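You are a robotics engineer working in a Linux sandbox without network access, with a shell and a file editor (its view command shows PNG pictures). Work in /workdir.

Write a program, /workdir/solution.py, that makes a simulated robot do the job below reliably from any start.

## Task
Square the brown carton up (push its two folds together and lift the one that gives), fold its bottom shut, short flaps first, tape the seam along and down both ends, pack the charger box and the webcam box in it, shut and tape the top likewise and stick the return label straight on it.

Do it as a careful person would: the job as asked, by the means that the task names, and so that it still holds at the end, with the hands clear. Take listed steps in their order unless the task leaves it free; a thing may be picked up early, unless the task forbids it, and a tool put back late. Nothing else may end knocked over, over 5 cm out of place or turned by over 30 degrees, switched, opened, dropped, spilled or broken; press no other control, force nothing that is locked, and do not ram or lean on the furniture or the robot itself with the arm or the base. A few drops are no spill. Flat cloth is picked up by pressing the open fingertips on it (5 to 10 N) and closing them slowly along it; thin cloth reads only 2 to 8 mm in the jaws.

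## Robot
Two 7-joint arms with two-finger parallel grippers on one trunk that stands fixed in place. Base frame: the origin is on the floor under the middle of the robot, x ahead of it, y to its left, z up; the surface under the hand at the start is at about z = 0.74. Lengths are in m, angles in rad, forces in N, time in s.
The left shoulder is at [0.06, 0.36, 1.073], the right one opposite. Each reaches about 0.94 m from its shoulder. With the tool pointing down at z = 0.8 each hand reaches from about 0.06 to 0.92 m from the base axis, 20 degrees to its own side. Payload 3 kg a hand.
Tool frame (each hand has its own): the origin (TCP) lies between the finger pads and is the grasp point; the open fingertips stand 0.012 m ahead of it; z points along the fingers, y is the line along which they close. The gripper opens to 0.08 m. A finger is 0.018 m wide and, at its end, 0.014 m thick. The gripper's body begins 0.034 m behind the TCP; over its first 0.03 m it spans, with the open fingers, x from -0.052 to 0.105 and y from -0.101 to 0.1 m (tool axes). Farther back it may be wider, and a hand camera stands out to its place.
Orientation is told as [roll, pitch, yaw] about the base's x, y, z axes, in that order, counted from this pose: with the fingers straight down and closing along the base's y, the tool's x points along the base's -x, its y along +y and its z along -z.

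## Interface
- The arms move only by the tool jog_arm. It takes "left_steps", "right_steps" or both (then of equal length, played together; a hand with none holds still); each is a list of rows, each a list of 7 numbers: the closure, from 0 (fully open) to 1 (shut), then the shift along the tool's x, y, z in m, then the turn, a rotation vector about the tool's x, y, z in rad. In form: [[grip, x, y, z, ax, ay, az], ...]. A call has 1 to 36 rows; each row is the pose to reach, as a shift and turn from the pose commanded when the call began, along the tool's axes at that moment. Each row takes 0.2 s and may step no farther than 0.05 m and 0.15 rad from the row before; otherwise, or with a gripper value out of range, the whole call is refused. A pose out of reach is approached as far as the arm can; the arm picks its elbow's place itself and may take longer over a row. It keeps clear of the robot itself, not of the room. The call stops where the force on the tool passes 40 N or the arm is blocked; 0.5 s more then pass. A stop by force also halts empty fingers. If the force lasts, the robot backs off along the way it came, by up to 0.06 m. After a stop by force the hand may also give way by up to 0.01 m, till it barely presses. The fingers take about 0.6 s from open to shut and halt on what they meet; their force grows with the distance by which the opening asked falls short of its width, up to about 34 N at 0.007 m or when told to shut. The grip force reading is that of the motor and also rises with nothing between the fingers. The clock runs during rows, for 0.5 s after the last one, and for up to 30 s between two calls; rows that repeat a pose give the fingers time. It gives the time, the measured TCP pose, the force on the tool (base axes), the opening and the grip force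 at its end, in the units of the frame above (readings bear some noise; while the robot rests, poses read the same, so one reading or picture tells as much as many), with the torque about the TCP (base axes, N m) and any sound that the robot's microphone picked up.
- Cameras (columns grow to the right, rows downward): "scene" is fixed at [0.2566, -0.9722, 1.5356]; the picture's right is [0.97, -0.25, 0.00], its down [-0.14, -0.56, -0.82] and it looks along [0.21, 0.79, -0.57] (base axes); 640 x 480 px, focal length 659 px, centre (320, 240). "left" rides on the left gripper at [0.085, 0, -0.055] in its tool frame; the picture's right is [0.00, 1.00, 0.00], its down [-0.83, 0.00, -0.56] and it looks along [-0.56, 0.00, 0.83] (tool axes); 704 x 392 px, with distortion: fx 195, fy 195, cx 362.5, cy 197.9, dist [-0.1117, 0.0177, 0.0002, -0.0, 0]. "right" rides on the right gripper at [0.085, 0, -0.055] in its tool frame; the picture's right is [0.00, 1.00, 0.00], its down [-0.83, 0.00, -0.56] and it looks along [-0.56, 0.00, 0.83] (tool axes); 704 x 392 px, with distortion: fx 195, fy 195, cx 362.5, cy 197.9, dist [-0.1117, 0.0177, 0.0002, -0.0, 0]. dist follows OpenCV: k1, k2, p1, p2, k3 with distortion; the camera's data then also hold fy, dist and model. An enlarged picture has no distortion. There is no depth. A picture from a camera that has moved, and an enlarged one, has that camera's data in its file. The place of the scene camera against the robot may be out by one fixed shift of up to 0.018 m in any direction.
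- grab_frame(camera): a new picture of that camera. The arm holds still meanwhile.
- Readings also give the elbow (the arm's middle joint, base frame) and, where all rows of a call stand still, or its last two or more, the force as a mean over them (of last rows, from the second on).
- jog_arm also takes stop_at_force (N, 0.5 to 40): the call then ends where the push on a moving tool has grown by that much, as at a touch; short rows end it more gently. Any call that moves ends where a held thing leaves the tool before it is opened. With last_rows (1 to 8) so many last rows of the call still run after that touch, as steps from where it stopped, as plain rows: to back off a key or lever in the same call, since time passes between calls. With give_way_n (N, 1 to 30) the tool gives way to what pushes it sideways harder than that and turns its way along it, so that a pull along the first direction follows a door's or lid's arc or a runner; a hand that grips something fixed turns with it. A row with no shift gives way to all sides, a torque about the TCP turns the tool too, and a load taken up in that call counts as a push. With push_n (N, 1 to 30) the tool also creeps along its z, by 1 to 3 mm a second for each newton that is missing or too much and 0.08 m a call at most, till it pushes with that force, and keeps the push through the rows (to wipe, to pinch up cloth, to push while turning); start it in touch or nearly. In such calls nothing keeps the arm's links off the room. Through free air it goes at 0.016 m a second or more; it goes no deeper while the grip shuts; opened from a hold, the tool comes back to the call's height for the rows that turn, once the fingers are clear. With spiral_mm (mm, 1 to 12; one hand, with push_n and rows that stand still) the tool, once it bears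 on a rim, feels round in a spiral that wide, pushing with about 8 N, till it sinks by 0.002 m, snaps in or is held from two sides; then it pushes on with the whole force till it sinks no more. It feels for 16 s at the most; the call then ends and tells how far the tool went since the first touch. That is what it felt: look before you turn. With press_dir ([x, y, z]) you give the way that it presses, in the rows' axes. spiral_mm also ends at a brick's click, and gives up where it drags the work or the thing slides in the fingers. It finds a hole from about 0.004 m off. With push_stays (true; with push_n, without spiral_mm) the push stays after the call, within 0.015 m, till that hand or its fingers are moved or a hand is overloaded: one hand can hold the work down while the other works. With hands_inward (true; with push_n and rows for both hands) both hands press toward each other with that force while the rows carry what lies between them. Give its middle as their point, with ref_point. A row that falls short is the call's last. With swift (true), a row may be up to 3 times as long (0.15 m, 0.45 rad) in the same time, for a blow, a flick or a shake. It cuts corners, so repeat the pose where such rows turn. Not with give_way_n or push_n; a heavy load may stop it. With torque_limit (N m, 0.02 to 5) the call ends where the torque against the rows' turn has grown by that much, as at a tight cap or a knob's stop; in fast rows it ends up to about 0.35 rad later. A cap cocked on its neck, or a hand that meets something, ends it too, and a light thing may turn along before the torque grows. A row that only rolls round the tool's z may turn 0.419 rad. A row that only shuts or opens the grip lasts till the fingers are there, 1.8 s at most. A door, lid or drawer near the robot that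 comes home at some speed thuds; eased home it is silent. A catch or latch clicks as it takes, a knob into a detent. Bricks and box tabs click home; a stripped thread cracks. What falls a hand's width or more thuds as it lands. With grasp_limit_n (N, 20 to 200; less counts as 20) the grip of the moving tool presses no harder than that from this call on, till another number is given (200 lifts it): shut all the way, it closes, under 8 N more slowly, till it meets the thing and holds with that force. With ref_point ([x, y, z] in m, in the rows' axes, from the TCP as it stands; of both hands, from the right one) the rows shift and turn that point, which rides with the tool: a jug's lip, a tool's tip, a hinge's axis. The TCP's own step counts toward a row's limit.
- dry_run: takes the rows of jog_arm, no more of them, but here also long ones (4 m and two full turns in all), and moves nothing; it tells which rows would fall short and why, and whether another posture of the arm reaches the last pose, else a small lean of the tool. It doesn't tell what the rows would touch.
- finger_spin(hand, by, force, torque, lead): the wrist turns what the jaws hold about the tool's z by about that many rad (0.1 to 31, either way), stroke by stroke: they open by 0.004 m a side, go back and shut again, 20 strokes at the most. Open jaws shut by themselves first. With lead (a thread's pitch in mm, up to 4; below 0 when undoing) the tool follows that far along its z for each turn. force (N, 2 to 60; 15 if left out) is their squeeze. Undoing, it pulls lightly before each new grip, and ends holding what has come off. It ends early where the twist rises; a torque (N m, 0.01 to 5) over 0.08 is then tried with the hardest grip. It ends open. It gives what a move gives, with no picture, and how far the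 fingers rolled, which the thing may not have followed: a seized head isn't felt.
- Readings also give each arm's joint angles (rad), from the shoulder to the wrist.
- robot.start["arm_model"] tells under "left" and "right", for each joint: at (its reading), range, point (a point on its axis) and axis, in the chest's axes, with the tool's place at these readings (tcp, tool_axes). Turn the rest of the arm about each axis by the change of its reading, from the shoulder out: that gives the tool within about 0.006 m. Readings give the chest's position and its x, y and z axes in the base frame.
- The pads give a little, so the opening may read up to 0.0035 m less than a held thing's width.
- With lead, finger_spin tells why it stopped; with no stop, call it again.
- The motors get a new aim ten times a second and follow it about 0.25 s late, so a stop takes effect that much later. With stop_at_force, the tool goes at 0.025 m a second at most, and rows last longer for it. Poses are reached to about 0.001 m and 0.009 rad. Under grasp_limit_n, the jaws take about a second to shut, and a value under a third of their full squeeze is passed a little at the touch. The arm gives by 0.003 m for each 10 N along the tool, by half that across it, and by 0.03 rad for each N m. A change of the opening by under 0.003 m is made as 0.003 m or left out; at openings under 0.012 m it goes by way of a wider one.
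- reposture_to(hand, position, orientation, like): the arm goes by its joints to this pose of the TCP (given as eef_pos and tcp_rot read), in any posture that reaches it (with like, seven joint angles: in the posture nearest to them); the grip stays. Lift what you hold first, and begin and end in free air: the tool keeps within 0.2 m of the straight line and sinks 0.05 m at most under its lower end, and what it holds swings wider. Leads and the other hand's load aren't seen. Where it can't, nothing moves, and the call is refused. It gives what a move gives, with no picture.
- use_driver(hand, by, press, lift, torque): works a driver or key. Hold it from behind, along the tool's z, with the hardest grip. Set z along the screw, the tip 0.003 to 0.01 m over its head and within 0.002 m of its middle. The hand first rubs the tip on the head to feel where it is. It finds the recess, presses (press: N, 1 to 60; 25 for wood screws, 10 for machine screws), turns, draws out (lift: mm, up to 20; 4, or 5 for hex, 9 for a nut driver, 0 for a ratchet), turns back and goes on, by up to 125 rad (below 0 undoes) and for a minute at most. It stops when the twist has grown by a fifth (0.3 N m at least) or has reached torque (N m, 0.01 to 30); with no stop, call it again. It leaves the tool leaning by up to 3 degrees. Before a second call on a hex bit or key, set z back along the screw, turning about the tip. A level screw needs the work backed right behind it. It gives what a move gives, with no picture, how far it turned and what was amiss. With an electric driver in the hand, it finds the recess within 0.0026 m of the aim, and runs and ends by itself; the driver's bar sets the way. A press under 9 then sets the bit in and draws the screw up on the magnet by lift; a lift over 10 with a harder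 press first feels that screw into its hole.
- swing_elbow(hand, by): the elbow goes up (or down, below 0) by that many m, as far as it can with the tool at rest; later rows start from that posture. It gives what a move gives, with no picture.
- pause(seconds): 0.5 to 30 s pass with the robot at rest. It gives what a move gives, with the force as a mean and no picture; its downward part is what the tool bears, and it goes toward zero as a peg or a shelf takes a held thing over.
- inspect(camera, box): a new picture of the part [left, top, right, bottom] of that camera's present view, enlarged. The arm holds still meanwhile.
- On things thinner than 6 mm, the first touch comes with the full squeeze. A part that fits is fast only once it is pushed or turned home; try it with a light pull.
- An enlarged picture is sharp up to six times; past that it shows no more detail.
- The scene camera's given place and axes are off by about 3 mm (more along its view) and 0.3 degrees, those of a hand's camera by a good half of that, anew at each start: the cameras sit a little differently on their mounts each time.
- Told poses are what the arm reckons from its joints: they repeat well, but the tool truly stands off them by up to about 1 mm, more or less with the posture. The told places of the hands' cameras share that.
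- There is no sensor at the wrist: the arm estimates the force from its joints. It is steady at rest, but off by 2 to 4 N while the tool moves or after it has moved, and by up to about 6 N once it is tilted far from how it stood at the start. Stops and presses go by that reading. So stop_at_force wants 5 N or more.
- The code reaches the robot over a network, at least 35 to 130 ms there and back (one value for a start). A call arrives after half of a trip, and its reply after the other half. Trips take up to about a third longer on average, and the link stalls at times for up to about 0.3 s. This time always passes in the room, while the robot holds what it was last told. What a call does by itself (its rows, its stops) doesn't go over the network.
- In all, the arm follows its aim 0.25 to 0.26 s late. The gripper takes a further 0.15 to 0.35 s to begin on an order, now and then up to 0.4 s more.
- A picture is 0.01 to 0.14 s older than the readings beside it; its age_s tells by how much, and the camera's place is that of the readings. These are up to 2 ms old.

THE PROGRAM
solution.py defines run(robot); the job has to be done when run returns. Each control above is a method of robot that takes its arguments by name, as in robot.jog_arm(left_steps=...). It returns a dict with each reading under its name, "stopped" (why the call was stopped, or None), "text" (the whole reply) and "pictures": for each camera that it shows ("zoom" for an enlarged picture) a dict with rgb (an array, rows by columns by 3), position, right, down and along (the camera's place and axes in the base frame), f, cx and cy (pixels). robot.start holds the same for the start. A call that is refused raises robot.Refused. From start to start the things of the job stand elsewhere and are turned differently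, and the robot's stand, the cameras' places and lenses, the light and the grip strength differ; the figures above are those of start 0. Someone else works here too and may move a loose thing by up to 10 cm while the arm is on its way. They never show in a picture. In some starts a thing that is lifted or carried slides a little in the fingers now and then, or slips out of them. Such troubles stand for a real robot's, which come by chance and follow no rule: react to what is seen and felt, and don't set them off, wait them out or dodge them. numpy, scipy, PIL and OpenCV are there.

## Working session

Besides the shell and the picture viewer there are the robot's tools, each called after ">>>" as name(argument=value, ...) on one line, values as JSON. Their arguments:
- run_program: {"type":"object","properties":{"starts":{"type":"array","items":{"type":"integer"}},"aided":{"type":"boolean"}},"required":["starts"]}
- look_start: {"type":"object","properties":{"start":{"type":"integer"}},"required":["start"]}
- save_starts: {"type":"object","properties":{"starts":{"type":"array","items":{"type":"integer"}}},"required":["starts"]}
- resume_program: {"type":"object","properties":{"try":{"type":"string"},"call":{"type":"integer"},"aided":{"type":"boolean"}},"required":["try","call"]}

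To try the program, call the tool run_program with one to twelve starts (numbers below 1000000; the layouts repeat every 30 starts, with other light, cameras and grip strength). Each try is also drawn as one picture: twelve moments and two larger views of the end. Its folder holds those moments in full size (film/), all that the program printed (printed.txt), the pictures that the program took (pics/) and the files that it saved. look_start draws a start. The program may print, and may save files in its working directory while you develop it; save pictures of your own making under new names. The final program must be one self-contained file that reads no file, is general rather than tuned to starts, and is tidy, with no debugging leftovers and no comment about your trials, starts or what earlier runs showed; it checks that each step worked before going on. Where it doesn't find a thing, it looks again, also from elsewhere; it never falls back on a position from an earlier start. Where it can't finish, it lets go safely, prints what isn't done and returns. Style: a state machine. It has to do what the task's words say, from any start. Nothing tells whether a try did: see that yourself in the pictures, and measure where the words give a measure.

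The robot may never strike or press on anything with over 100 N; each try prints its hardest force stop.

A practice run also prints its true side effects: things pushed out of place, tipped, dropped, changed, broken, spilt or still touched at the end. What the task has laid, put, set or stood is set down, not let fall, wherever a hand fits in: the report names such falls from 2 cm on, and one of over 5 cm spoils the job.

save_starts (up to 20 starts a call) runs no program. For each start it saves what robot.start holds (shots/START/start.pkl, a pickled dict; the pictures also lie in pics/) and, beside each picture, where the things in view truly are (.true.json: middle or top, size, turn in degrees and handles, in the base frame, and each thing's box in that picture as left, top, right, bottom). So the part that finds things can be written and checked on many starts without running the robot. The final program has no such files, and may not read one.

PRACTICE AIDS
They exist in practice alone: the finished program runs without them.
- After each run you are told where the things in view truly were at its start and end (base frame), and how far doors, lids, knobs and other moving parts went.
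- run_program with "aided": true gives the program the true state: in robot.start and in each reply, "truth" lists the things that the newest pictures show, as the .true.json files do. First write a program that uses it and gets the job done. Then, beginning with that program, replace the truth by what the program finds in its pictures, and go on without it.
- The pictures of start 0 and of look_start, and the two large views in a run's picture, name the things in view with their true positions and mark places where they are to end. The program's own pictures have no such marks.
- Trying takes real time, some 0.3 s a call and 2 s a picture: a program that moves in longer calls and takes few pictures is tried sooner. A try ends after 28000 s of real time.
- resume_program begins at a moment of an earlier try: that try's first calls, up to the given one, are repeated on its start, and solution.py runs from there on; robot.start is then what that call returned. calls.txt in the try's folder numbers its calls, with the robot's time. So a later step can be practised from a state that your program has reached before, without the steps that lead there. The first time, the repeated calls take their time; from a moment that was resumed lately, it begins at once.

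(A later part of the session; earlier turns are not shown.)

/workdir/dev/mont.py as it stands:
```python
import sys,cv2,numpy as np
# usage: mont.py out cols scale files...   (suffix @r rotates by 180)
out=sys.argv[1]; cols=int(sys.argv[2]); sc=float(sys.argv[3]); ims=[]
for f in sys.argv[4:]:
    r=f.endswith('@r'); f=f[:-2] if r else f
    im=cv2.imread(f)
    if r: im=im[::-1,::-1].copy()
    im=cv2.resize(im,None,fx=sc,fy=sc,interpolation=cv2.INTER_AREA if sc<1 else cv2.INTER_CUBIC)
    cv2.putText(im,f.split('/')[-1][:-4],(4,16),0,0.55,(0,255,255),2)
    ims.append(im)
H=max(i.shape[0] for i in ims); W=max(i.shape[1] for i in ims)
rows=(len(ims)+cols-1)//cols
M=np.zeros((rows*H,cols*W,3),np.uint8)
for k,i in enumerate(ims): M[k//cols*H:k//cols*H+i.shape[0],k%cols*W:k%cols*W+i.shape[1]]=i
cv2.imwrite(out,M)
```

>>> resume_program(try="runs/030_start16", call=165, aided=true)

```text
start 16: the program ran to its end; ended at 364 s after 37 calls; force stops 0; side effects: none; picture: runs/031_start16/film.png
truly, at the start (base frame, m): brown carton middle [0.47, -0.055, 0.742], turned -90.0 degrees; charger box middle [0.385, 0.165, 0.758], turned -86.0 degrees; brown carton inside top [0.425, -0.055, 0.818], turned -90.0 degrees; webcam box middle [0.491, 0.202, 0.76], turned 108.0 degrees; return label middle [0.65, 0.185, 0.815], turned -90.0 degrees; carton leaflet middle [0.759, -0.13, 0.882], turned -90.0 degrees; brown carton back top flap middle [0.559, -0.205, 0.751], turned to 0.0 degrees (shut 90.0, open 0.0); brown carton front top flap middle [0.559, -0.055, 0.742], turned to 0.0 degrees (shut 90.0, open 0.0); brown carton back wall middle [0.47, -0.205, 0.751], turned to 178.0 degrees (shut 90.0, open 0.0); brown carton left top flap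 middle [0.555, -0.02, 0.748], turned to 0.0 degrees (shut 90.0, open 0.0); label feeder middle [0.676, 0.185, 0.777], turned -90.0 degrees; brown carton right top flap middle [0.555, -0.24, 0.744], turned to -0.0 degrees (shut 90.0, open 0.0); brown carton left wall middle [0.47, -0.02, 0.748], turned to 2.0 degrees (shut 90.0, open 0.0); brown carton right wall middle [0.47, -0.24, 0.744], turned to 2.0 degrees (shut 90.0, open 0.0); brown carton back bottom flap middle [0.381, -0.205, 0.751], turned to 0.0 degrees (shut 90.0, open 0.0); brown carton front bottom flap middle [0.381, -0.055, 0.742], turned to 0.0 degrees (shut 90.0, open 0.0)
truly, at the end (base frame, m): brown carton middle [0.509, -0.159, 0.792], turned -120.0 degrees; charger box middle [0.444, -0.12, 0.763], turned -30.0 degrees; brown carton inside top [0.441, -0.12, 0.75], turned -120.0 degrees; webcam box middle [0.491, 0.202, 0.76], turned 108.0 degrees; return label middle [0.65, 0.185, 0.815], turned -90.0 degrees; brown carton left top flap middle [0.5, -0.025, 0.88], turned to 0.1 degrees (shut 90.0, open 0.0); brown carton front top flap middle [0.536, -0.174, 0.867], turned to -49.9 degrees (shut 90.0, open 0.0); brown carton right top flap middle [0.388, -0.219, 0.88], turned to -0.0 degrees (shut 90.0, open 0.0); brown carton back top flap middle [0.351, -0.068, 0.871], turned to -53.3 degrees (shut 90.0, open 0.0); brown carton back wall middle [0.375, -0.082, 0.797], turned to 90.4 degrees (shut 90.0, open 0.0); brown carton left wall middle [0.498, -0.024, 0.795], turned to 89.6 degrees (shut 90.0, open 0.0); brown carton right wall middle [0.386, -0.217, 0.795], turned to 89.6 degrees (shut 90.0, open 0.0); brown carton front bottom flap middle [0.474, -0.139, 0.742], turned to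 88.3 degrees (shut 90.0, open 0.0); brown carton back bottom flap middle [0.407, -0.101, 0.744], turned to 88.3 degrees (shut 90.0, open 0.0); brown carton left bottom flap middle [0.478, -0.056, 0.748], turned to 89.6 degrees (shut 90.0, open 0.0); brown carton right bottom flap middle [0.404, -0.183, 0.748], turned to 89.6 degrees (shut 90.0, open 0.0)
truly, parts that move: brown carton back top flap turns from 90 (shut) to 0 (open) degrees: 0 at the start, -93.4 to 1.5 on the way, -53.3 at the end; brown carton front top flap turns from 90 (shut) to 0 (open) degrees: 0 at the start, -87.7 to 0 on the way, -49.9 at the end; brown carton back wall turns from 90 (shut) to 0 (open) degrees: 178 at the start, 90.3 to 178 on the way, 90.4 at the end; brown carton left top flap turns from 90 (shut) to 0 (open) degrees: 0 at the start, 0 to 0.1 on the way, 0.1 at the end; brown carton right top flap turns from 90 (shut) to 0 (open) degrees: -0 at the start, -0.1 to 0.1 on the way, -0 at the end; brown carton left wall turns from 90 (shut) to 0 (open) degrees: 2 at the start, 2 to 89.7 on the way, 89.6 at the end; brown carton right wall turns from 90 (shut) to 0 (open) degrees: 2 at the start, 2 to 89.7 on the way, 89.6 at the end; brown carton back bottom flap turns from 90 (shut) to 0 (open) degrees: 0 at the start, 0 to 88.3 on the way, 88.3 at the end
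120.0 t89 bbf=88 btf=-93 bw=90 fbf=88 ftf=-87 lbf=90 ltf=0 lw=90 rbf=90 rtf=0 rw=90 | FL[0.9, 1.9, 4.9] FR[0.0, 3.1, 5.3]
[17] p_free: [0.506, -0.157, 0.793] y-120.0 t89 bbf=88 btf=-54 bw=90 fbf=88 ftf=-51 lbf=90 ltf=0 lw=90 rbf=90 rtf=0 rw=90 | FL[1.6, -0.4, -2.1] FR[-0.3, -0.2, -0.8]
[ 0.4395 -0.1185  0.7945] [0.5       0.8660254 0.       ]
w 0.0539 [ 0.7 -1.1 -3.3]
[25] z0.14: [0.507, -0.158, 0.793] y-120.0 t89 bbf=88 btf=-54 bw=90 fbf=88 ftf=-51 lbf=90 ltf=0 lw=90 rbf=90 rtf=0 rw=90 | FL[0.3, -0.4, -4.9] FR[-0.3, 0.3, 1.6] ('charger box', [0.438, -0.117, 0.86], -30.0, 17)
[26] z0.11: [0.507, -0.158, 0.793] y-120.0 t89 bbf=88 btf=-54 bw=90 fbf=88 ftf=-51 lbf=90 ltf=0 lw=90 rbf=90 rtf=0 rw=90 | FL[1.0, -2.0, -3.6] FR[-0.3, 0.3, 1.5] ('charger box', [0.438, -0.117, 0.83], -30.0, 17)
[27] z0.095: [0.507, -0.158, 0.793] y-120.0 t89 bbf=88 btf=-54 bw=90 fbf=88 ftf=-51 lbf=90 ltf=0 lw=90 rbf=90 rtf=0 rw=90 | FL[1.8, -0.8, -4.5] FR[-0.2, 0.3, 1.5] ('charger box', [0.438, -0.117, 0.816], -30.0, 17)
[28] z0.085: [0.507, -0.158, 0.793] y-120.0 t89 bbf=88 btf=-54 bw=90 fbf=88 ftf=-51 lbf=90 ltf=0 lw=90 rbf=90 rtf=0 rw=90 | FL[1.0, -1.2, -2.6] FR[-0.4, 0.3, 1.3] ('charger box', [0.438, -0.117, 0.806], -30.0, 17)
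[29] z0.08: [0.507, -0.158, 0.793] y-120.0 t89 bbf=88 btf=-54 bw=90 fbf=88 ftf=-51 lbf=90 ltf=0 lw=90 rbf=90 rtf=0 rw=90 | FL[-0.6, 0.5, -5.7] FR[-0.4, 0.3, 1.3] ('charger box', [0.438, -0.117, 0.801], -30.0, 17)
[30] z0.075: [0.507, -0.158, 0.793] y-120.0 t89 bbf=88 btf=-54 bw=90 fbf=88 ftf=-51 lbf=90 ltf=0 lw=90 rbf=90 rtf=0 rw=90 | FL[-1.7, 0.4, -5.8] FR[-0.5, 0.3, 1.3] ('charger box', [0.438, -0.117, 0.796], -30.0, 17)
[31] z0.07: [0.507, -0.158, 0.793] y-120.0 t89 bbf=88 btf=-54 bw=90 fbf=88 ftf=-51 lbf=90 ltf=0 lw=90 rbf=90 rtf=0 rw=90 | FL[0.0, 0.6, -5.0] FR[-0.4, 0.4, 1.3] ('charger box', [0.438, -0.117, 0.791], -30.0, 17)
[33] z0.065: [0.507, -0.158, 0.793] y-120.0 t89 bbf=88 btf=-54 bw=90 fbf=88 ftf=-51 lbf=90 ltf=0 lw=90 rbf=90 rtf=0 rw=90 | FL[2.9, -1.9, -4.2] FR[-0.5, 0.3, 1.3] ('charger box', [0.438, -0.117, 0.785], -30.0, 17)
[35] rel: [0.509, -0.159, 0.792] y-120.0 t88 bbf=88 btf=-53 bw=90 fbf=88 ftf=-50 lbf=90 ltf=0 lw=90 rbf=90 rtf=-0 rw=90 | FL[1.2, -0.7, -1.0] FR[-0.4, 0.3, 1.3] ('charger box', [0.444, -0.12, 0.763], -30.0, 2)
None
[37] out: [0.509, -0.159, 0.792] y-120.0 t88 bbf=88 btf=-53 bw=90 fbf=88 ftf=-50 lbf=90 ltf=0 lw=90 rbf=90 rtf=-0 rw=90 | FL[1.7, -0.1, -0.9] FR[0.0, 0.7, 1.1] ('charger box', [0.444, -0.12, 0.763], -30.0, 2)
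```

```bash
cd /workdir; head -14 runs/031_start16/printed.txt | cut -c1-220; python dev/mont.py tmp/a.png 3 0.75 runs/031_start16/0*.png
```

```text
[1] go: [0.559, -0.109, 0.792] y-90.0 t88 bbf=88 btf=1 bw=90 ftf=-0 lbf=90 ltf=0 lw=90 rbf=90 rtf=-0 rw=90 | FL[0.1, 0.4, -1.3] FR[1.0, 1.7, 0.6]
[3] pinch: [0.559, -0.109, 0.792] y-90.0 t88 bbf=88 btf=1 bw=90 fbf=88 ftf=-0 lbf=90 ltf=-0 lw=90 rbf=90 rtf=-0 rw=90 | FL[1.6, 0.7, -1.2] FR[-0.5, 0.1, 1.0]
0.0032 0.0032
[4] carried: [0.506, -0.158, 0.793] y-120.0 t88 bbf=88 btf=1 bw=90 fbf=88 ftf=-0 lbf=90 ltf=0 lw=90 rbf=90 rtf=0 rw=90 | FL[0.2, -2.6, -2.0] FR[-1.1, 0.7, 4.3]
[ 0.4395 -0.1195  0.7945] [0.5       0.8660254 0.       ]
L[-1.08 -0.36  2.11  2.41  0.44  0.24  0.17] R[ 0.03  0.16  0.34  2.27  0.3   0.99 -2.44]
[10] p0: [0.505, -0.157, 0.795] y-120.0 t90 bbf=88 btf=1 bw=90 fbf=88 ftf=-0 lbf=90 ltf=0 lw=90 rbf=90 rtf=0 rw=90 | FL[0.6, -0.8, -0.7] FR[1.6, 2.8, -0.2]
[11] p30: [0.506, -0.157, 0.794] y-120.0 t89 bbf=88 btf=-27 bw=90 fbf=88 ftf=-25 lbf=90 ltf=0 lw=90 rbf=90 rtf=0 rw=90 | FL[6.0, -2.7, 4.4] FR[-5.3, 2.9, 5.5]
[12] p60: [0.507, -0.157, 0.792] y-120.0 t88 bbf=88 btf=-62 bw=90 fbf=88 ftf=-53 lbf=90 ltf=0 lw=90 rbf=90 rtf=0 rw=90 | FL[4.6, -1.5, 3.6] FR[-1.2, 3.8, 5.5]
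[14] p90: [0.506, -0.157, 0.794] y-120.0 t89 bbf=88 btf=-93 bw=90 fbf=88 ftf=-87 lbf=90 ltf=0 lw=90 rbf=90 rtf=0 rw=90 | FL[0.9, 1.9, 4.9] FR[0.0, 3.1, 5.3]
[17] p_free: [0.506, -0.157, 0.793] y-120.0 t89 bbf=88 btf=-54 bw=90 fbf=88 ftf=-51 lbf=90 ltf=0 lw=90 rbf=90 rtf=0 rw=90 | FL[1.6, -0.4, -2.1] FR[-0.3, -0.2, -0.8]
[ 0.4395 -0.1185  0.7945] [0.5       0.8660254 0.       ]
w 0.0539 [ 0.7 -1.1 -3.3]
[25] z0.14: [0.507, -0.158, 0.793] y-120.0 t89 bbf=88 btf=-54 bw=90 fbf=88 ftf=-51 lbf=90 ltf=0 lw=90 rbf=90 rtf=0 rw=90 | FL[0.3, -0.4, -4.9] FR[-0.3, 0.3, 1.6] ('charger box', [0.438, -0.117, 0.86], -30.0, 17)
```

View /workdir/tmp/a.png

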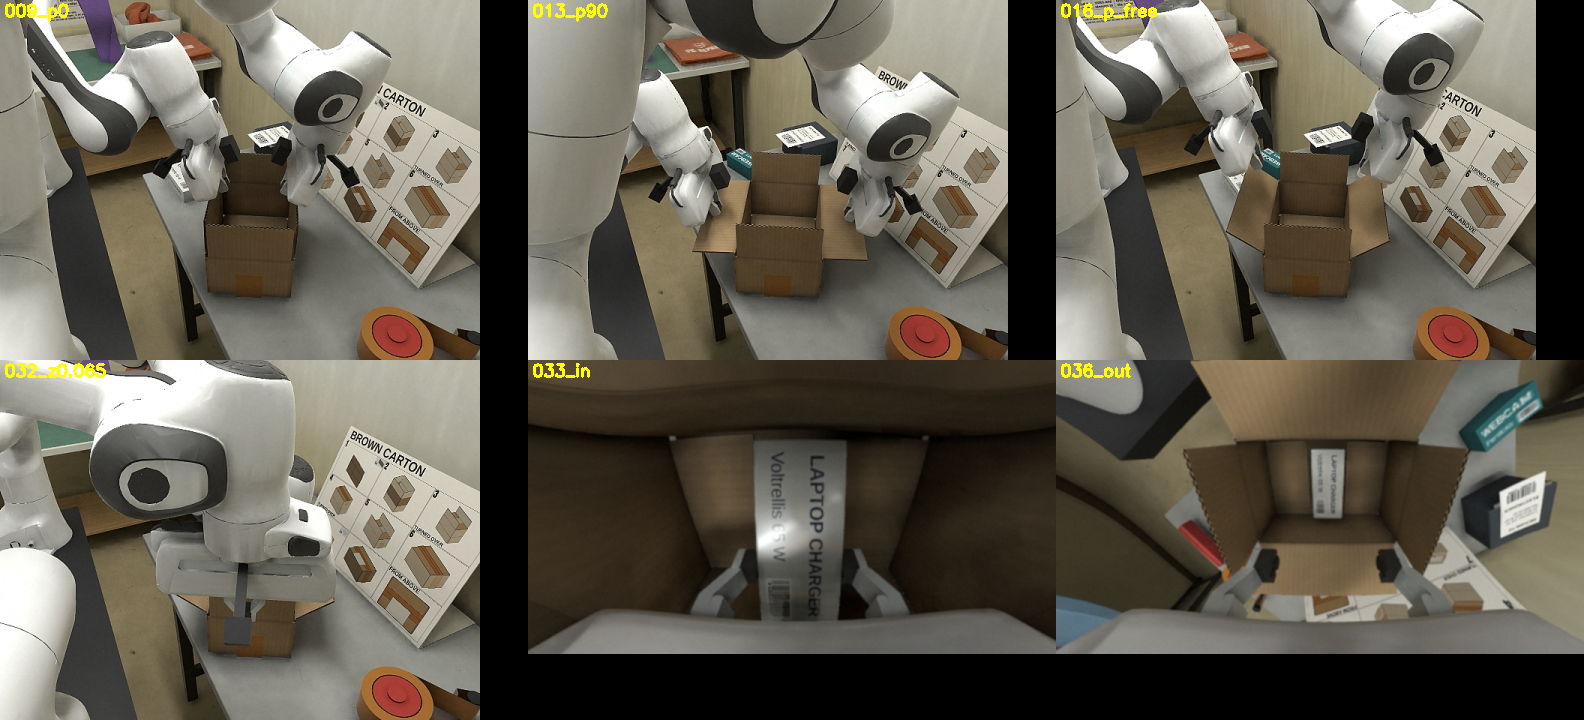

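```bash
cd /workdir; ls; ls dev; ls runs | tail -5; cat dev/base.py dev/sq.py dev/sq2.py
```

```text
dev
pics
runs
shots
solution.py
start0
tmp
base.py
col.py
e1.py
e2.py
e3.py
e3b.py
e4.py
e5.py
e6.py
e7.py
e8.py
fl.py
fp.py
k1.py
k2.py
k3.py
k4.py
k5.py
k6.py
k7.py
k8.py
kin.py
lay.py
mont.py
pk.py
sq.py
sq2.py
tp.py
027_start16
028_start16
029_start16
030_start16
031_start16
import math
import numpy as np
import cv2
from scipy.spatial.transform import Rotation as Rot, Slerp

DOWN = np.diag([-1.0, 1.0, -1.0])
def unit(v):
    v = np.asarray(v, float); return v / np.linalg.norm(v)
def rot(axis, deg):
    return Rot.from_rotvec(unit(axis) * math.radians(deg)).as_matrix()
def frame(z, x=None, y=None):
    z = unit(z)
    if x is not None:
        x = unit(np.asarray(x, float) - np.dot(x, z) * z); y = np.cross(z, x)
    else:
        y = unit(np.asarray(y, float) - np.dot(y, z) * z); x = np.cross(y, z)
    return np.column_stack([x, y, z])
X, Y, Z = np.eye(3)
def V(*a): return np.array(a, float)

class Rig:
    def __init__(s, robot):
        s.r = robot; s.last = robot.start; s.cmd = {}; s.grip = {}
        s.n = 0
        for h in ('left', 'right'):
            s.cmd[h] = s.pose(h); s.grip[h] = float(np.clip(1 - s.last[h + '_width'] / 0.08, 0, 1)) if s.last[h + '_grip_force'] < 12 else 1.0
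    def pose(s, h):
        return np.array(s.last[h + '_eef_pos']), Rot.from_euler('xyz', s.last[h + '_tcp_rot']).as_matrix() @ DOWN
    def force(s, h): return np.array(s.last[h + '_wrist_force'])
    def take(s, rep):
        s.last = {**s.last, 'heard': None, **rep}; s.n += 1
        for k in rep:
            if 'leant' in k: print('!!', s.n, k)
        return rep
    def rows(s, h, pts):
        p0, R0 = s.cmd[h]
        return [[float(g)] + list(map(float, R0.T @ (p - p0))) + list(map(float, Rot.from_matrix(R0.T @ R).as_rotvec())) for p, R, g in pts]
    def play(s, tracks, **kw):
        n = len(next(iter(tracks.values()))); i = 0; rep = None
        while i < n:
            m = min(36, n - i)
            # keep turns under pi in a call
            for h, t in tracks.items():
                for k in range(m):
                    if Rot.from_matrix(s.cmd[h][1].T @ t[i + k][1]).magnitude() > 2.8: m = max(k, 1); break
            rep = s.take(s.r.jog_arm(**{h + '_steps': s.rows(h, t[i:i + m]) for h, t in tracks.items()}, **kw))
            for h, t in tracks.items():
                p, R, g = t[i + m - 1]; s.cmd[h] = (p, R); s.grip[h] = g
                pm, Rm = s.pose(h)
                if rep['stopped'] or np.linalg.norm(pm - p) > 0.015 or 'push_n' in kw or 'give_way_n' in kw: s.cmd[h] = (pm, Rm)
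            if rep['stopped']:
                print('STOPPED', s.n, rep['stopped']); break
            i += m
        return rep
    def move(s, step=0.045, turn=0.14, hold=0, **kw):
        """left=/right= list of waypoints (p,R,g), None keeps"""
        ways = {h: kw.pop(h) for h in ('left', 'right') if h in kw}
        ways = {h: ([w] if isinstance(w, tuple) else w) for h, w in ways.items()}
        cur = {h: (*s.cmd[h], s.grip[h]) for h in ways}; tr = {h: [] for h in ways}
        for k in range(max(len(w) for w in ways.values())):
            nxt = {}; n = 1
            for h, w in ways.items():
                t = tuple(w[min(k, len(w) - 1)]) + (None,) * 3
                nxt[h] = tuple(cur[h][j] if t[j] is None else t[j] for j in range(3))
                n = max(n, math.ceil(np.linalg.norm(nxt[h][0] - cur[h][0]) / step - 1e-6), math.ceil(Rot.from_matrix(cur[h][1].T @ nxt[h][1]).magnitude() / turn - 1e-6))
            for h in ways:
                (p0, R0, g0), (p1, R1, g1) = cur[h], nxt[h]
                rv = Rot.from_matrix(R0.T @ R1).as_rotvec()
                for j in range(1, n + 1):
                    tr[h].append((p0 + (np.array(p1) - p0) * j / n, R0 @ Rot.from_rotvec(rv * j / n).as_matrix(), g1))
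            cur = {h: (np.array(v[0], float), v[1], v[2]) for h, v in nxt.items()}
        for h in tr: tr[h] += [tr[h][-1]] * hold
        return s.play(tr, **kw)
    def show(s, tag=''):
        L = s.last
        print(f'[{s.n}] {tag} t={L["clock"]}', *[f'\n   {h[0]}: p={L[h+"_eef_pos"]} r={L[h+"_tcp_rot"]} F={L[h+"_wrist_force"]} T={L[h+"_wrist_torque"]} w={L[h+"_width"]} g={L[h+"_grip_force"]} q={L[h+"_joint angles"]}' for h in ('left', 'right')])
    def snap(s, cam, name=None, box=None):
        rep = s.take(s.r.grab_frame(camera=cam) if box is None else s.r.inspect(camera=cam, box=list(box)))
        pic = rep['pictures'][cam if box is None else 'zoom']
        if name: cv2.imwrite(name + '.png', pic['rgb'][:, :, ::-1])
        return pic
def truth(rep):
    t = rep.get('truth')
    return t
def things(rep): return {t['name'].replace('brown carton ','').replace('brown carton','front'): t for t in rep['truth']}
def state(g, tag, pic=True, cam='scene', extra=()):
    if pic: g.snap(cam, f'{g.n:03d}_{tag}')
    T = things(g.last); L = g.last
    ang = ' '.join(f"{''.join(w[0] for w in k.split())}={t['now']:.0f}" for k, t in sorted(T.items()) if 'now' in t)
    f = T.get('front', {})
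    print(f"[{g.n}] {tag}: {f.get('centre')} y{f.get('yaw')} t{f.get('tilt')} {ang} | FL{L['left_wrist_force']} FR{L['right_wrist_force']}", *[(k, T[k]['centre'], T[k].get('yaw'), T[k].get('tilt')) for k in extra if k in T])

def project(pic, P):
    d = np.asarray(P, float) - np.array(pic['position']); z = d @ np.array(pic['along'])
    a, b = d @ np.array(pic['right']) / z, d @ np.array(pic['down']) / z
    if 'dist' in pic:
        k1, k2 = pic['dist'][:2]; r2 = a * a + b * b; m = 1 + k1 * r2 + k2 * r2 * r2; a, b = a * m, b * m
    return np.stack([pic['cx'] + pic['f'] * a, pic['cy'] + pic.get('fy', pic['f']) * b], -1)
def zoom_at(g, cam, P, size, name):
    """enlarged picture around P, size in m"""
    if cam == 'scene':
        if not hasattr(g, 'scene'): g.scene = g.r.start['pictures'].get('scene') or g.snap('scene')
        pic = g.scene; W, H = 640, 480
    else:
        p, R = g.pose(cam); W, H = 704, 392
        pic = dict(position=p + R @ V(0.085, 0, -0.055), right=R[:, 1], down=R @ V(-0.827, 0, -0.562), along=R @ V(-0.562, 0, 0.827), f=195, cx=362.5, cy=197.9, dist=[-0.1117, 0.0177])
    u, v = project(pic, P); w = min(W / 2 - 1, pic['f'] * size / 2 / np.linalg.norm(P - np.array(pic['position']))); h = w * H / W
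    u = np.clip(u, w, W - w); v = np.clip(v, h, H - h)
    return g.snap(cam, f'{g.n:03d}_{name}', [int(u - w), int(v - h), int(u + w), int(v + h)])
def sounds(g): return {k: v for k, v in g.last.items() if 'sound' in k or 'hear' in k or 'micro' in k}
TZ=0.74; TH=0.0035
def tip(p,R): return p-0.012*R[:,2]
def sind(d): return math.sin(math.radians(d))
def cosd(d): return math.cos(math.radians(d))
def theta(g):
    T=things(g.last); w=T.get('left wall') or T.get('right wall'); return w['now']
def ang(g):
    T=things(g.last); f=T['front']
    return f"{theta(g):.0f}/t{f['tilt']}/{f['centre'][1]:.3f}/{g.force('right')[1]:.0f},{g.force('right')[2]:.0f}"
def stage1(g,F,a):
    R=frame(-Z,x=a); A=F+0.11*a; A[2]=TZ; C=A-0.37*a
    g.move(left=(A+0.02*a+0.16*Z,R,0.6), right=(C-0.02*a+0.16*Z,R,0.6))
    g.move(left=[(A+0.014*a+0.034*Z,),(A+0.014*a+0.014*Z,)], right=[(C-0.014*a+0.034*Z,),(C-0.014*a+0.014*Z,)])
    g.move(right=(g.cmd['right'][0]+0.008*a,),left=(g.cmd['left'][0]-0.008*a,),step=0.004)
    for k in range(1,14):
        g.move(right=(g.cmd['right'][0]+0.001*a,),left=(g.cmd['left'][0]-0.001*a,))
        if -g.force('right')@a>24: break
    p=g.cmd['right'][0]; pl=g.cmd['left'][0]
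    def at(th):
        rel=0.004*np.clip((th-6)/20,0,1)
        return dict(right=(p+a*(0.15*(1-cosd(th))-2*TH*sind(th)-rel)+Z*(0.15*sind(th)-0.005+TH*(1-cosd(th))),),left=(pl+rel*a,))
    for ths in ((4,6,9,12),(16,20,25,30),(35,40,45,50),(55,60)):
        ws=[at(t) for t in ths]
        g.move(right=[w['right'] for w in ws],left=[w['left'] for w in ws],step=0.007); print(ths[-1],ang(g),end='; ')
    ws=[at(t) for t in range(50,15,-10)]
    g.move(right=[w['right'] for w in ws],left=[w['left'] for w in ws],step=0.012); print('back',ang(g))
    g.move(right=[(g.cmd['right'][0]-0.015*a,),(g.cmd['right'][0]-0.015*a+0.09*Z,)],step=0.02); print('free',ang(g))
def vblock(Bp,a,th,lam=18,gap=0.05,clear=0.0):
    z=sind(lam)*a-cosd(lam)*Z; y=cosd(lam)*a+sind(lam)*Z; R=frame(z,y=y)
    Cin=Bp+0.15*(-cosd(th)*a+sind(th)*Z); n=-sind(th)*a-cosd(th)*Z
    L=Cin+(TH+clear-gap*sind(lam))*Z
    if th>=90-lam: s=(TH-(L-Cin)@n)/(-a@n)
    else: s=max(((L-c)@y)/cosd(lam) for c in (Cin+TH*n,Cin+TH*Z))
    L=L-s*a
    return tip(L+gap/2*y,R),R,1-gap/0.08
def prop(B,a,th,s,lean):
    A=B+0.22*a; d=-cosd(th)*a+sind(th)*Z; n=sind(th)*a+cosd(th)*Z
    z=-sind(lean)*a-cosd(lean)*Z; R=frame(z,x=a)
    return tip(A+s*d+TH*n+0.008*R[:,0],R),R
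def stage2(g,a,top):
    T=things(g.last); B=V(*T['front']['centre'])-0.11*a; B[2]=TZ+TH; th0=theta(g)
    if th0<50:
        R=frame(-Z,x=a); A=B+0.22*a; A[2]=TZ
        if g.cmd['left'][0][2]>0.8:
            g.move(left=[(A+0.03*a+0.1*Z,R,0.6),(A+0.03*a+0.014*Z,)])
        g.move(left=(A+0.011*a+0.014*Z,R,0.6),step=0.01)
    else:
        p,R=prop(B,a,th0,0.085,max(15,th0-48))
        g.move(left=[(p+0.02*a+0.08*Z,R,0.6),(p+0.02*a,)]); g.move(left=(p,),step=0.01)
    p,R,gr=vblock(B,a,th0,clear=0.004)
    g.move(right=[(p-0.012*a+0.06*Z,R,gr),(p-0.012*a,)]); 
    g.move(right=(p,),step=0.01); print('v',ang(g),end='; ')
    if th0<50:
        g.move(right=[vblock(B,a,th,clear=0.004) for th in np.linspace(th0,52,6)[1:]],step=0.007); print(52,ang(g),end='; ')
        for s,l in ((0.01,4),(0.03,8),(0.06,12),(0.085,15)):
            g.move(left=prop(B,a,52,s,l),step=0.007); print('s',s,ang(g),end='; ')
    for th in np.linspace(max(th0,52),90,6)[1:]:
        g.move(right=vblock(B,a,th,clear=0.002),left=prop(B,a,th,0.085,max(15,th-48)),step=0.007); print(th,ang(g),end='; ')
    g.move(right=vblock(B,a,90,clear=-0.005),step=0.002); state(g,'press')
    g.move(left=[(g.cmd['left'][0]+0.008*a+0.003*Z,)],step=0.002); print('leftoff',ang(g))
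    g.move(left=[(g.cmd['left'][0]+0.03*a+0.03*Z,),(g.cmd['left'][0]+0.10*a+0.14*Z,)]); print('leftoff',ang(g))
    for th in range(100,top+1,10):
        g.move(right=[vblock(B,a,t,clear=-0.004) for t in (th-5,th)],step=0.007); print(th,ang(g),end='; ')
    state(g,'vtop')
    for th in range(top-10,70,-10):
        g.move(right=vblock(B,a,th,clear=-0.002 if th>85 else 0.003),step=0.007); print(th,ang(g),end='; ')
    g.move(right=(g.cmd['right'][0]-0.07*a+0.03*Z,),step=0.01); state(g,'done')
WAIT=2
def square(g,F,a,top=130,back=62,verbose=True):
    n=np.cross(a,Z)
    R=frame(-Z,x=a); A=F+0.11*a; A[2]=TZ; C=A-0.37*a
    g.move(left=(A+0.02*a+0.16*Z,R,0.6), right=(C-0.02*a+0.16*Z,R,0.6))
    g.move(left=[(A+0.014*a+0.034*Z,),(A+0.014*a+0.014*Z,)], right=[(C-0.014*a+0.034*Z,),(C-0.014*a+0.014*Z,)])
    g.move(right=(g.cmd['right'][0]+0.008*a,),left=(g.cmd['left'][0]-0.008*a,),step=0.004)
    for k in range(1,14):
        g.move(right=(g.cmd['right'][0]+0.001*a,),left=(g.cmd['left'][0]-0.001*a,))
        if -g.force('right')@a>24: break
    pr=g.cmd['right'][0]; pl=g.cmd['left'][0]
    B=(pr+pl)/2-0.035*a; B[2]=TZ+TH
    offL=pl-(B+0.22*a); offR=pr-(B-0.15*a)-0.005*Z
    def at(th,eF,sh):
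        eR=th-eF
        rel=0.004*np.clip((th-6)/20,0,1)+TH*sind(min(th,90))
        RL=rot(n,-max(0,eR-50)); RR=rot(n,max(0,eF-18))
        Bz=B-sh*a
        A=Bz+0.22*(cosd(eF)*a+sind(eF)*Z); C=Bz+0.15*(-cosd(eR)*a+sind(eR)*Z)
        return (A+RL@(offL+rel*a),RL@R),(C+RR@(offR-rel*a)+TH*(1-cosd(eR))*Z,RR@R)
    def go(ws):
        w=[at(*t) for t in ws]
        g.move(left=[x[0] for x in w],right=[x[1] for x in w],step=0.007)
        if verbose: print(np.round(ws[-1],2),ang(g),g.force('left')[1:].round(0),end='; ')
    up=lambda th:(th,np.interp(th,[50,85,130],[0,30,35]),np.interp(th,[50,110],[0,0.085]))
    for ths in ((4,6,9,12),(16,20,25,30,35,40,45,50),range(55,91,5),np.linspace(95,top,7)): go([up(t) for t in ths])
    g.take(g.r.pause(seconds=20))
    dn=lambda th:(th,np.interp(th,[88,96,106,130],[8,10.5,14,35]),0.085)
    for ths in (np.linspace(top,106,7)[1:],(101,96),(92,88)): go([dn(t) for t in ths])
    pl=g.cmd['left'][0]; pr=g.cmd['right'][0]
    g.move(left=(pl+0.01*a,),right=(pr,),step=0.002); print('rel',ang(g))
    g.move(left=[(pl+0.03*a+0.06*Z,),(pl+0.07*a+0.2*Z,R)],right=[(pr-0.01*a+0.01*Z,),(pr-0.03*a+0.08*Z,)]); state(g,'free')
def clamp(c,a,side,roll,delta,gap):
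    f=np.cross(a,Z); d=delta*cosd(roll)
    R=frame(-side*a,x=cosd(roll)*Z+sind(roll)*f)@rot(Y,-d)
    return c+side*(0.1135+gap+0.008*abs(sind(d)))*a-0.012*R[:,2],R
def both(c,a,roll,delta,gap,grip=0.55): return {h:(*clamp(c,a,s,roll,delta,gap),grip) for h,s in (('left',1),('right',-1))}
def seq(ws): return {h:[w[h] for w in ws] for h in ('left','right')}
def squeeze(g,c,a,roll,delta,want=11):
    gap=0.002
    while gap>-0.012:
        gap-=0.0015; g.move(**both(c,a,roll,delta,gap),step=0.004)
        fl,fr=g.force('left')@a,-g.force('right')@a; print(f'gap {gap:.4f} {fl:.0f} {fr:.0f}',end='; ')
        if (fl+fr)/2>want: break
    return gap
def turn1(g,F,a,dest,a2):
    f=np.cross(a,Z); c=F.copy(); c[2]=TZ+0.108; r0,r1,dl=-120,-30,40
    g.move(**seq([both(c+0.15*Z,a,r0,dl,0.03),both(c,a,r0,dl,0.03)])); g.show(); state(g,'t1pre')
    gap=squeeze(g,c,a,r0,dl); state(g,'t1sq')
    end=dest+0.031*np.cross(a2,Z); end[2]=TZ+0.1265
    ws=[both(c+0.03*Z,a,r0,dl,gap)]
    for k in range(1,11):
        u=k/10; p=c+(end-c)*u; p[2]=TZ+0.138+0.045*math.sin(math.pi*min(u,0.85))
        ws.append(both(p,unit(a+(a2-a)*u),r0+(r1-r0)*u,dl,gap))
    g.move(**seq(ws[:6]),step=0.015,turn=0.08); state(g,'t1mid')
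    g.move(**seq(ws[6:]),step=0.015,turn=0.08); state(g,'t1end')
    g.move(**both(end,a2,r1,dl,gap),step=0.006); state(g,'t1down')
    g.move(**both(end,a2,r1,dl,0.02),step=0.005)
    g.move(**both(end+0.15*Z,a2,r1,dl,0.05)); state(g,'t1free'); g.show()
```

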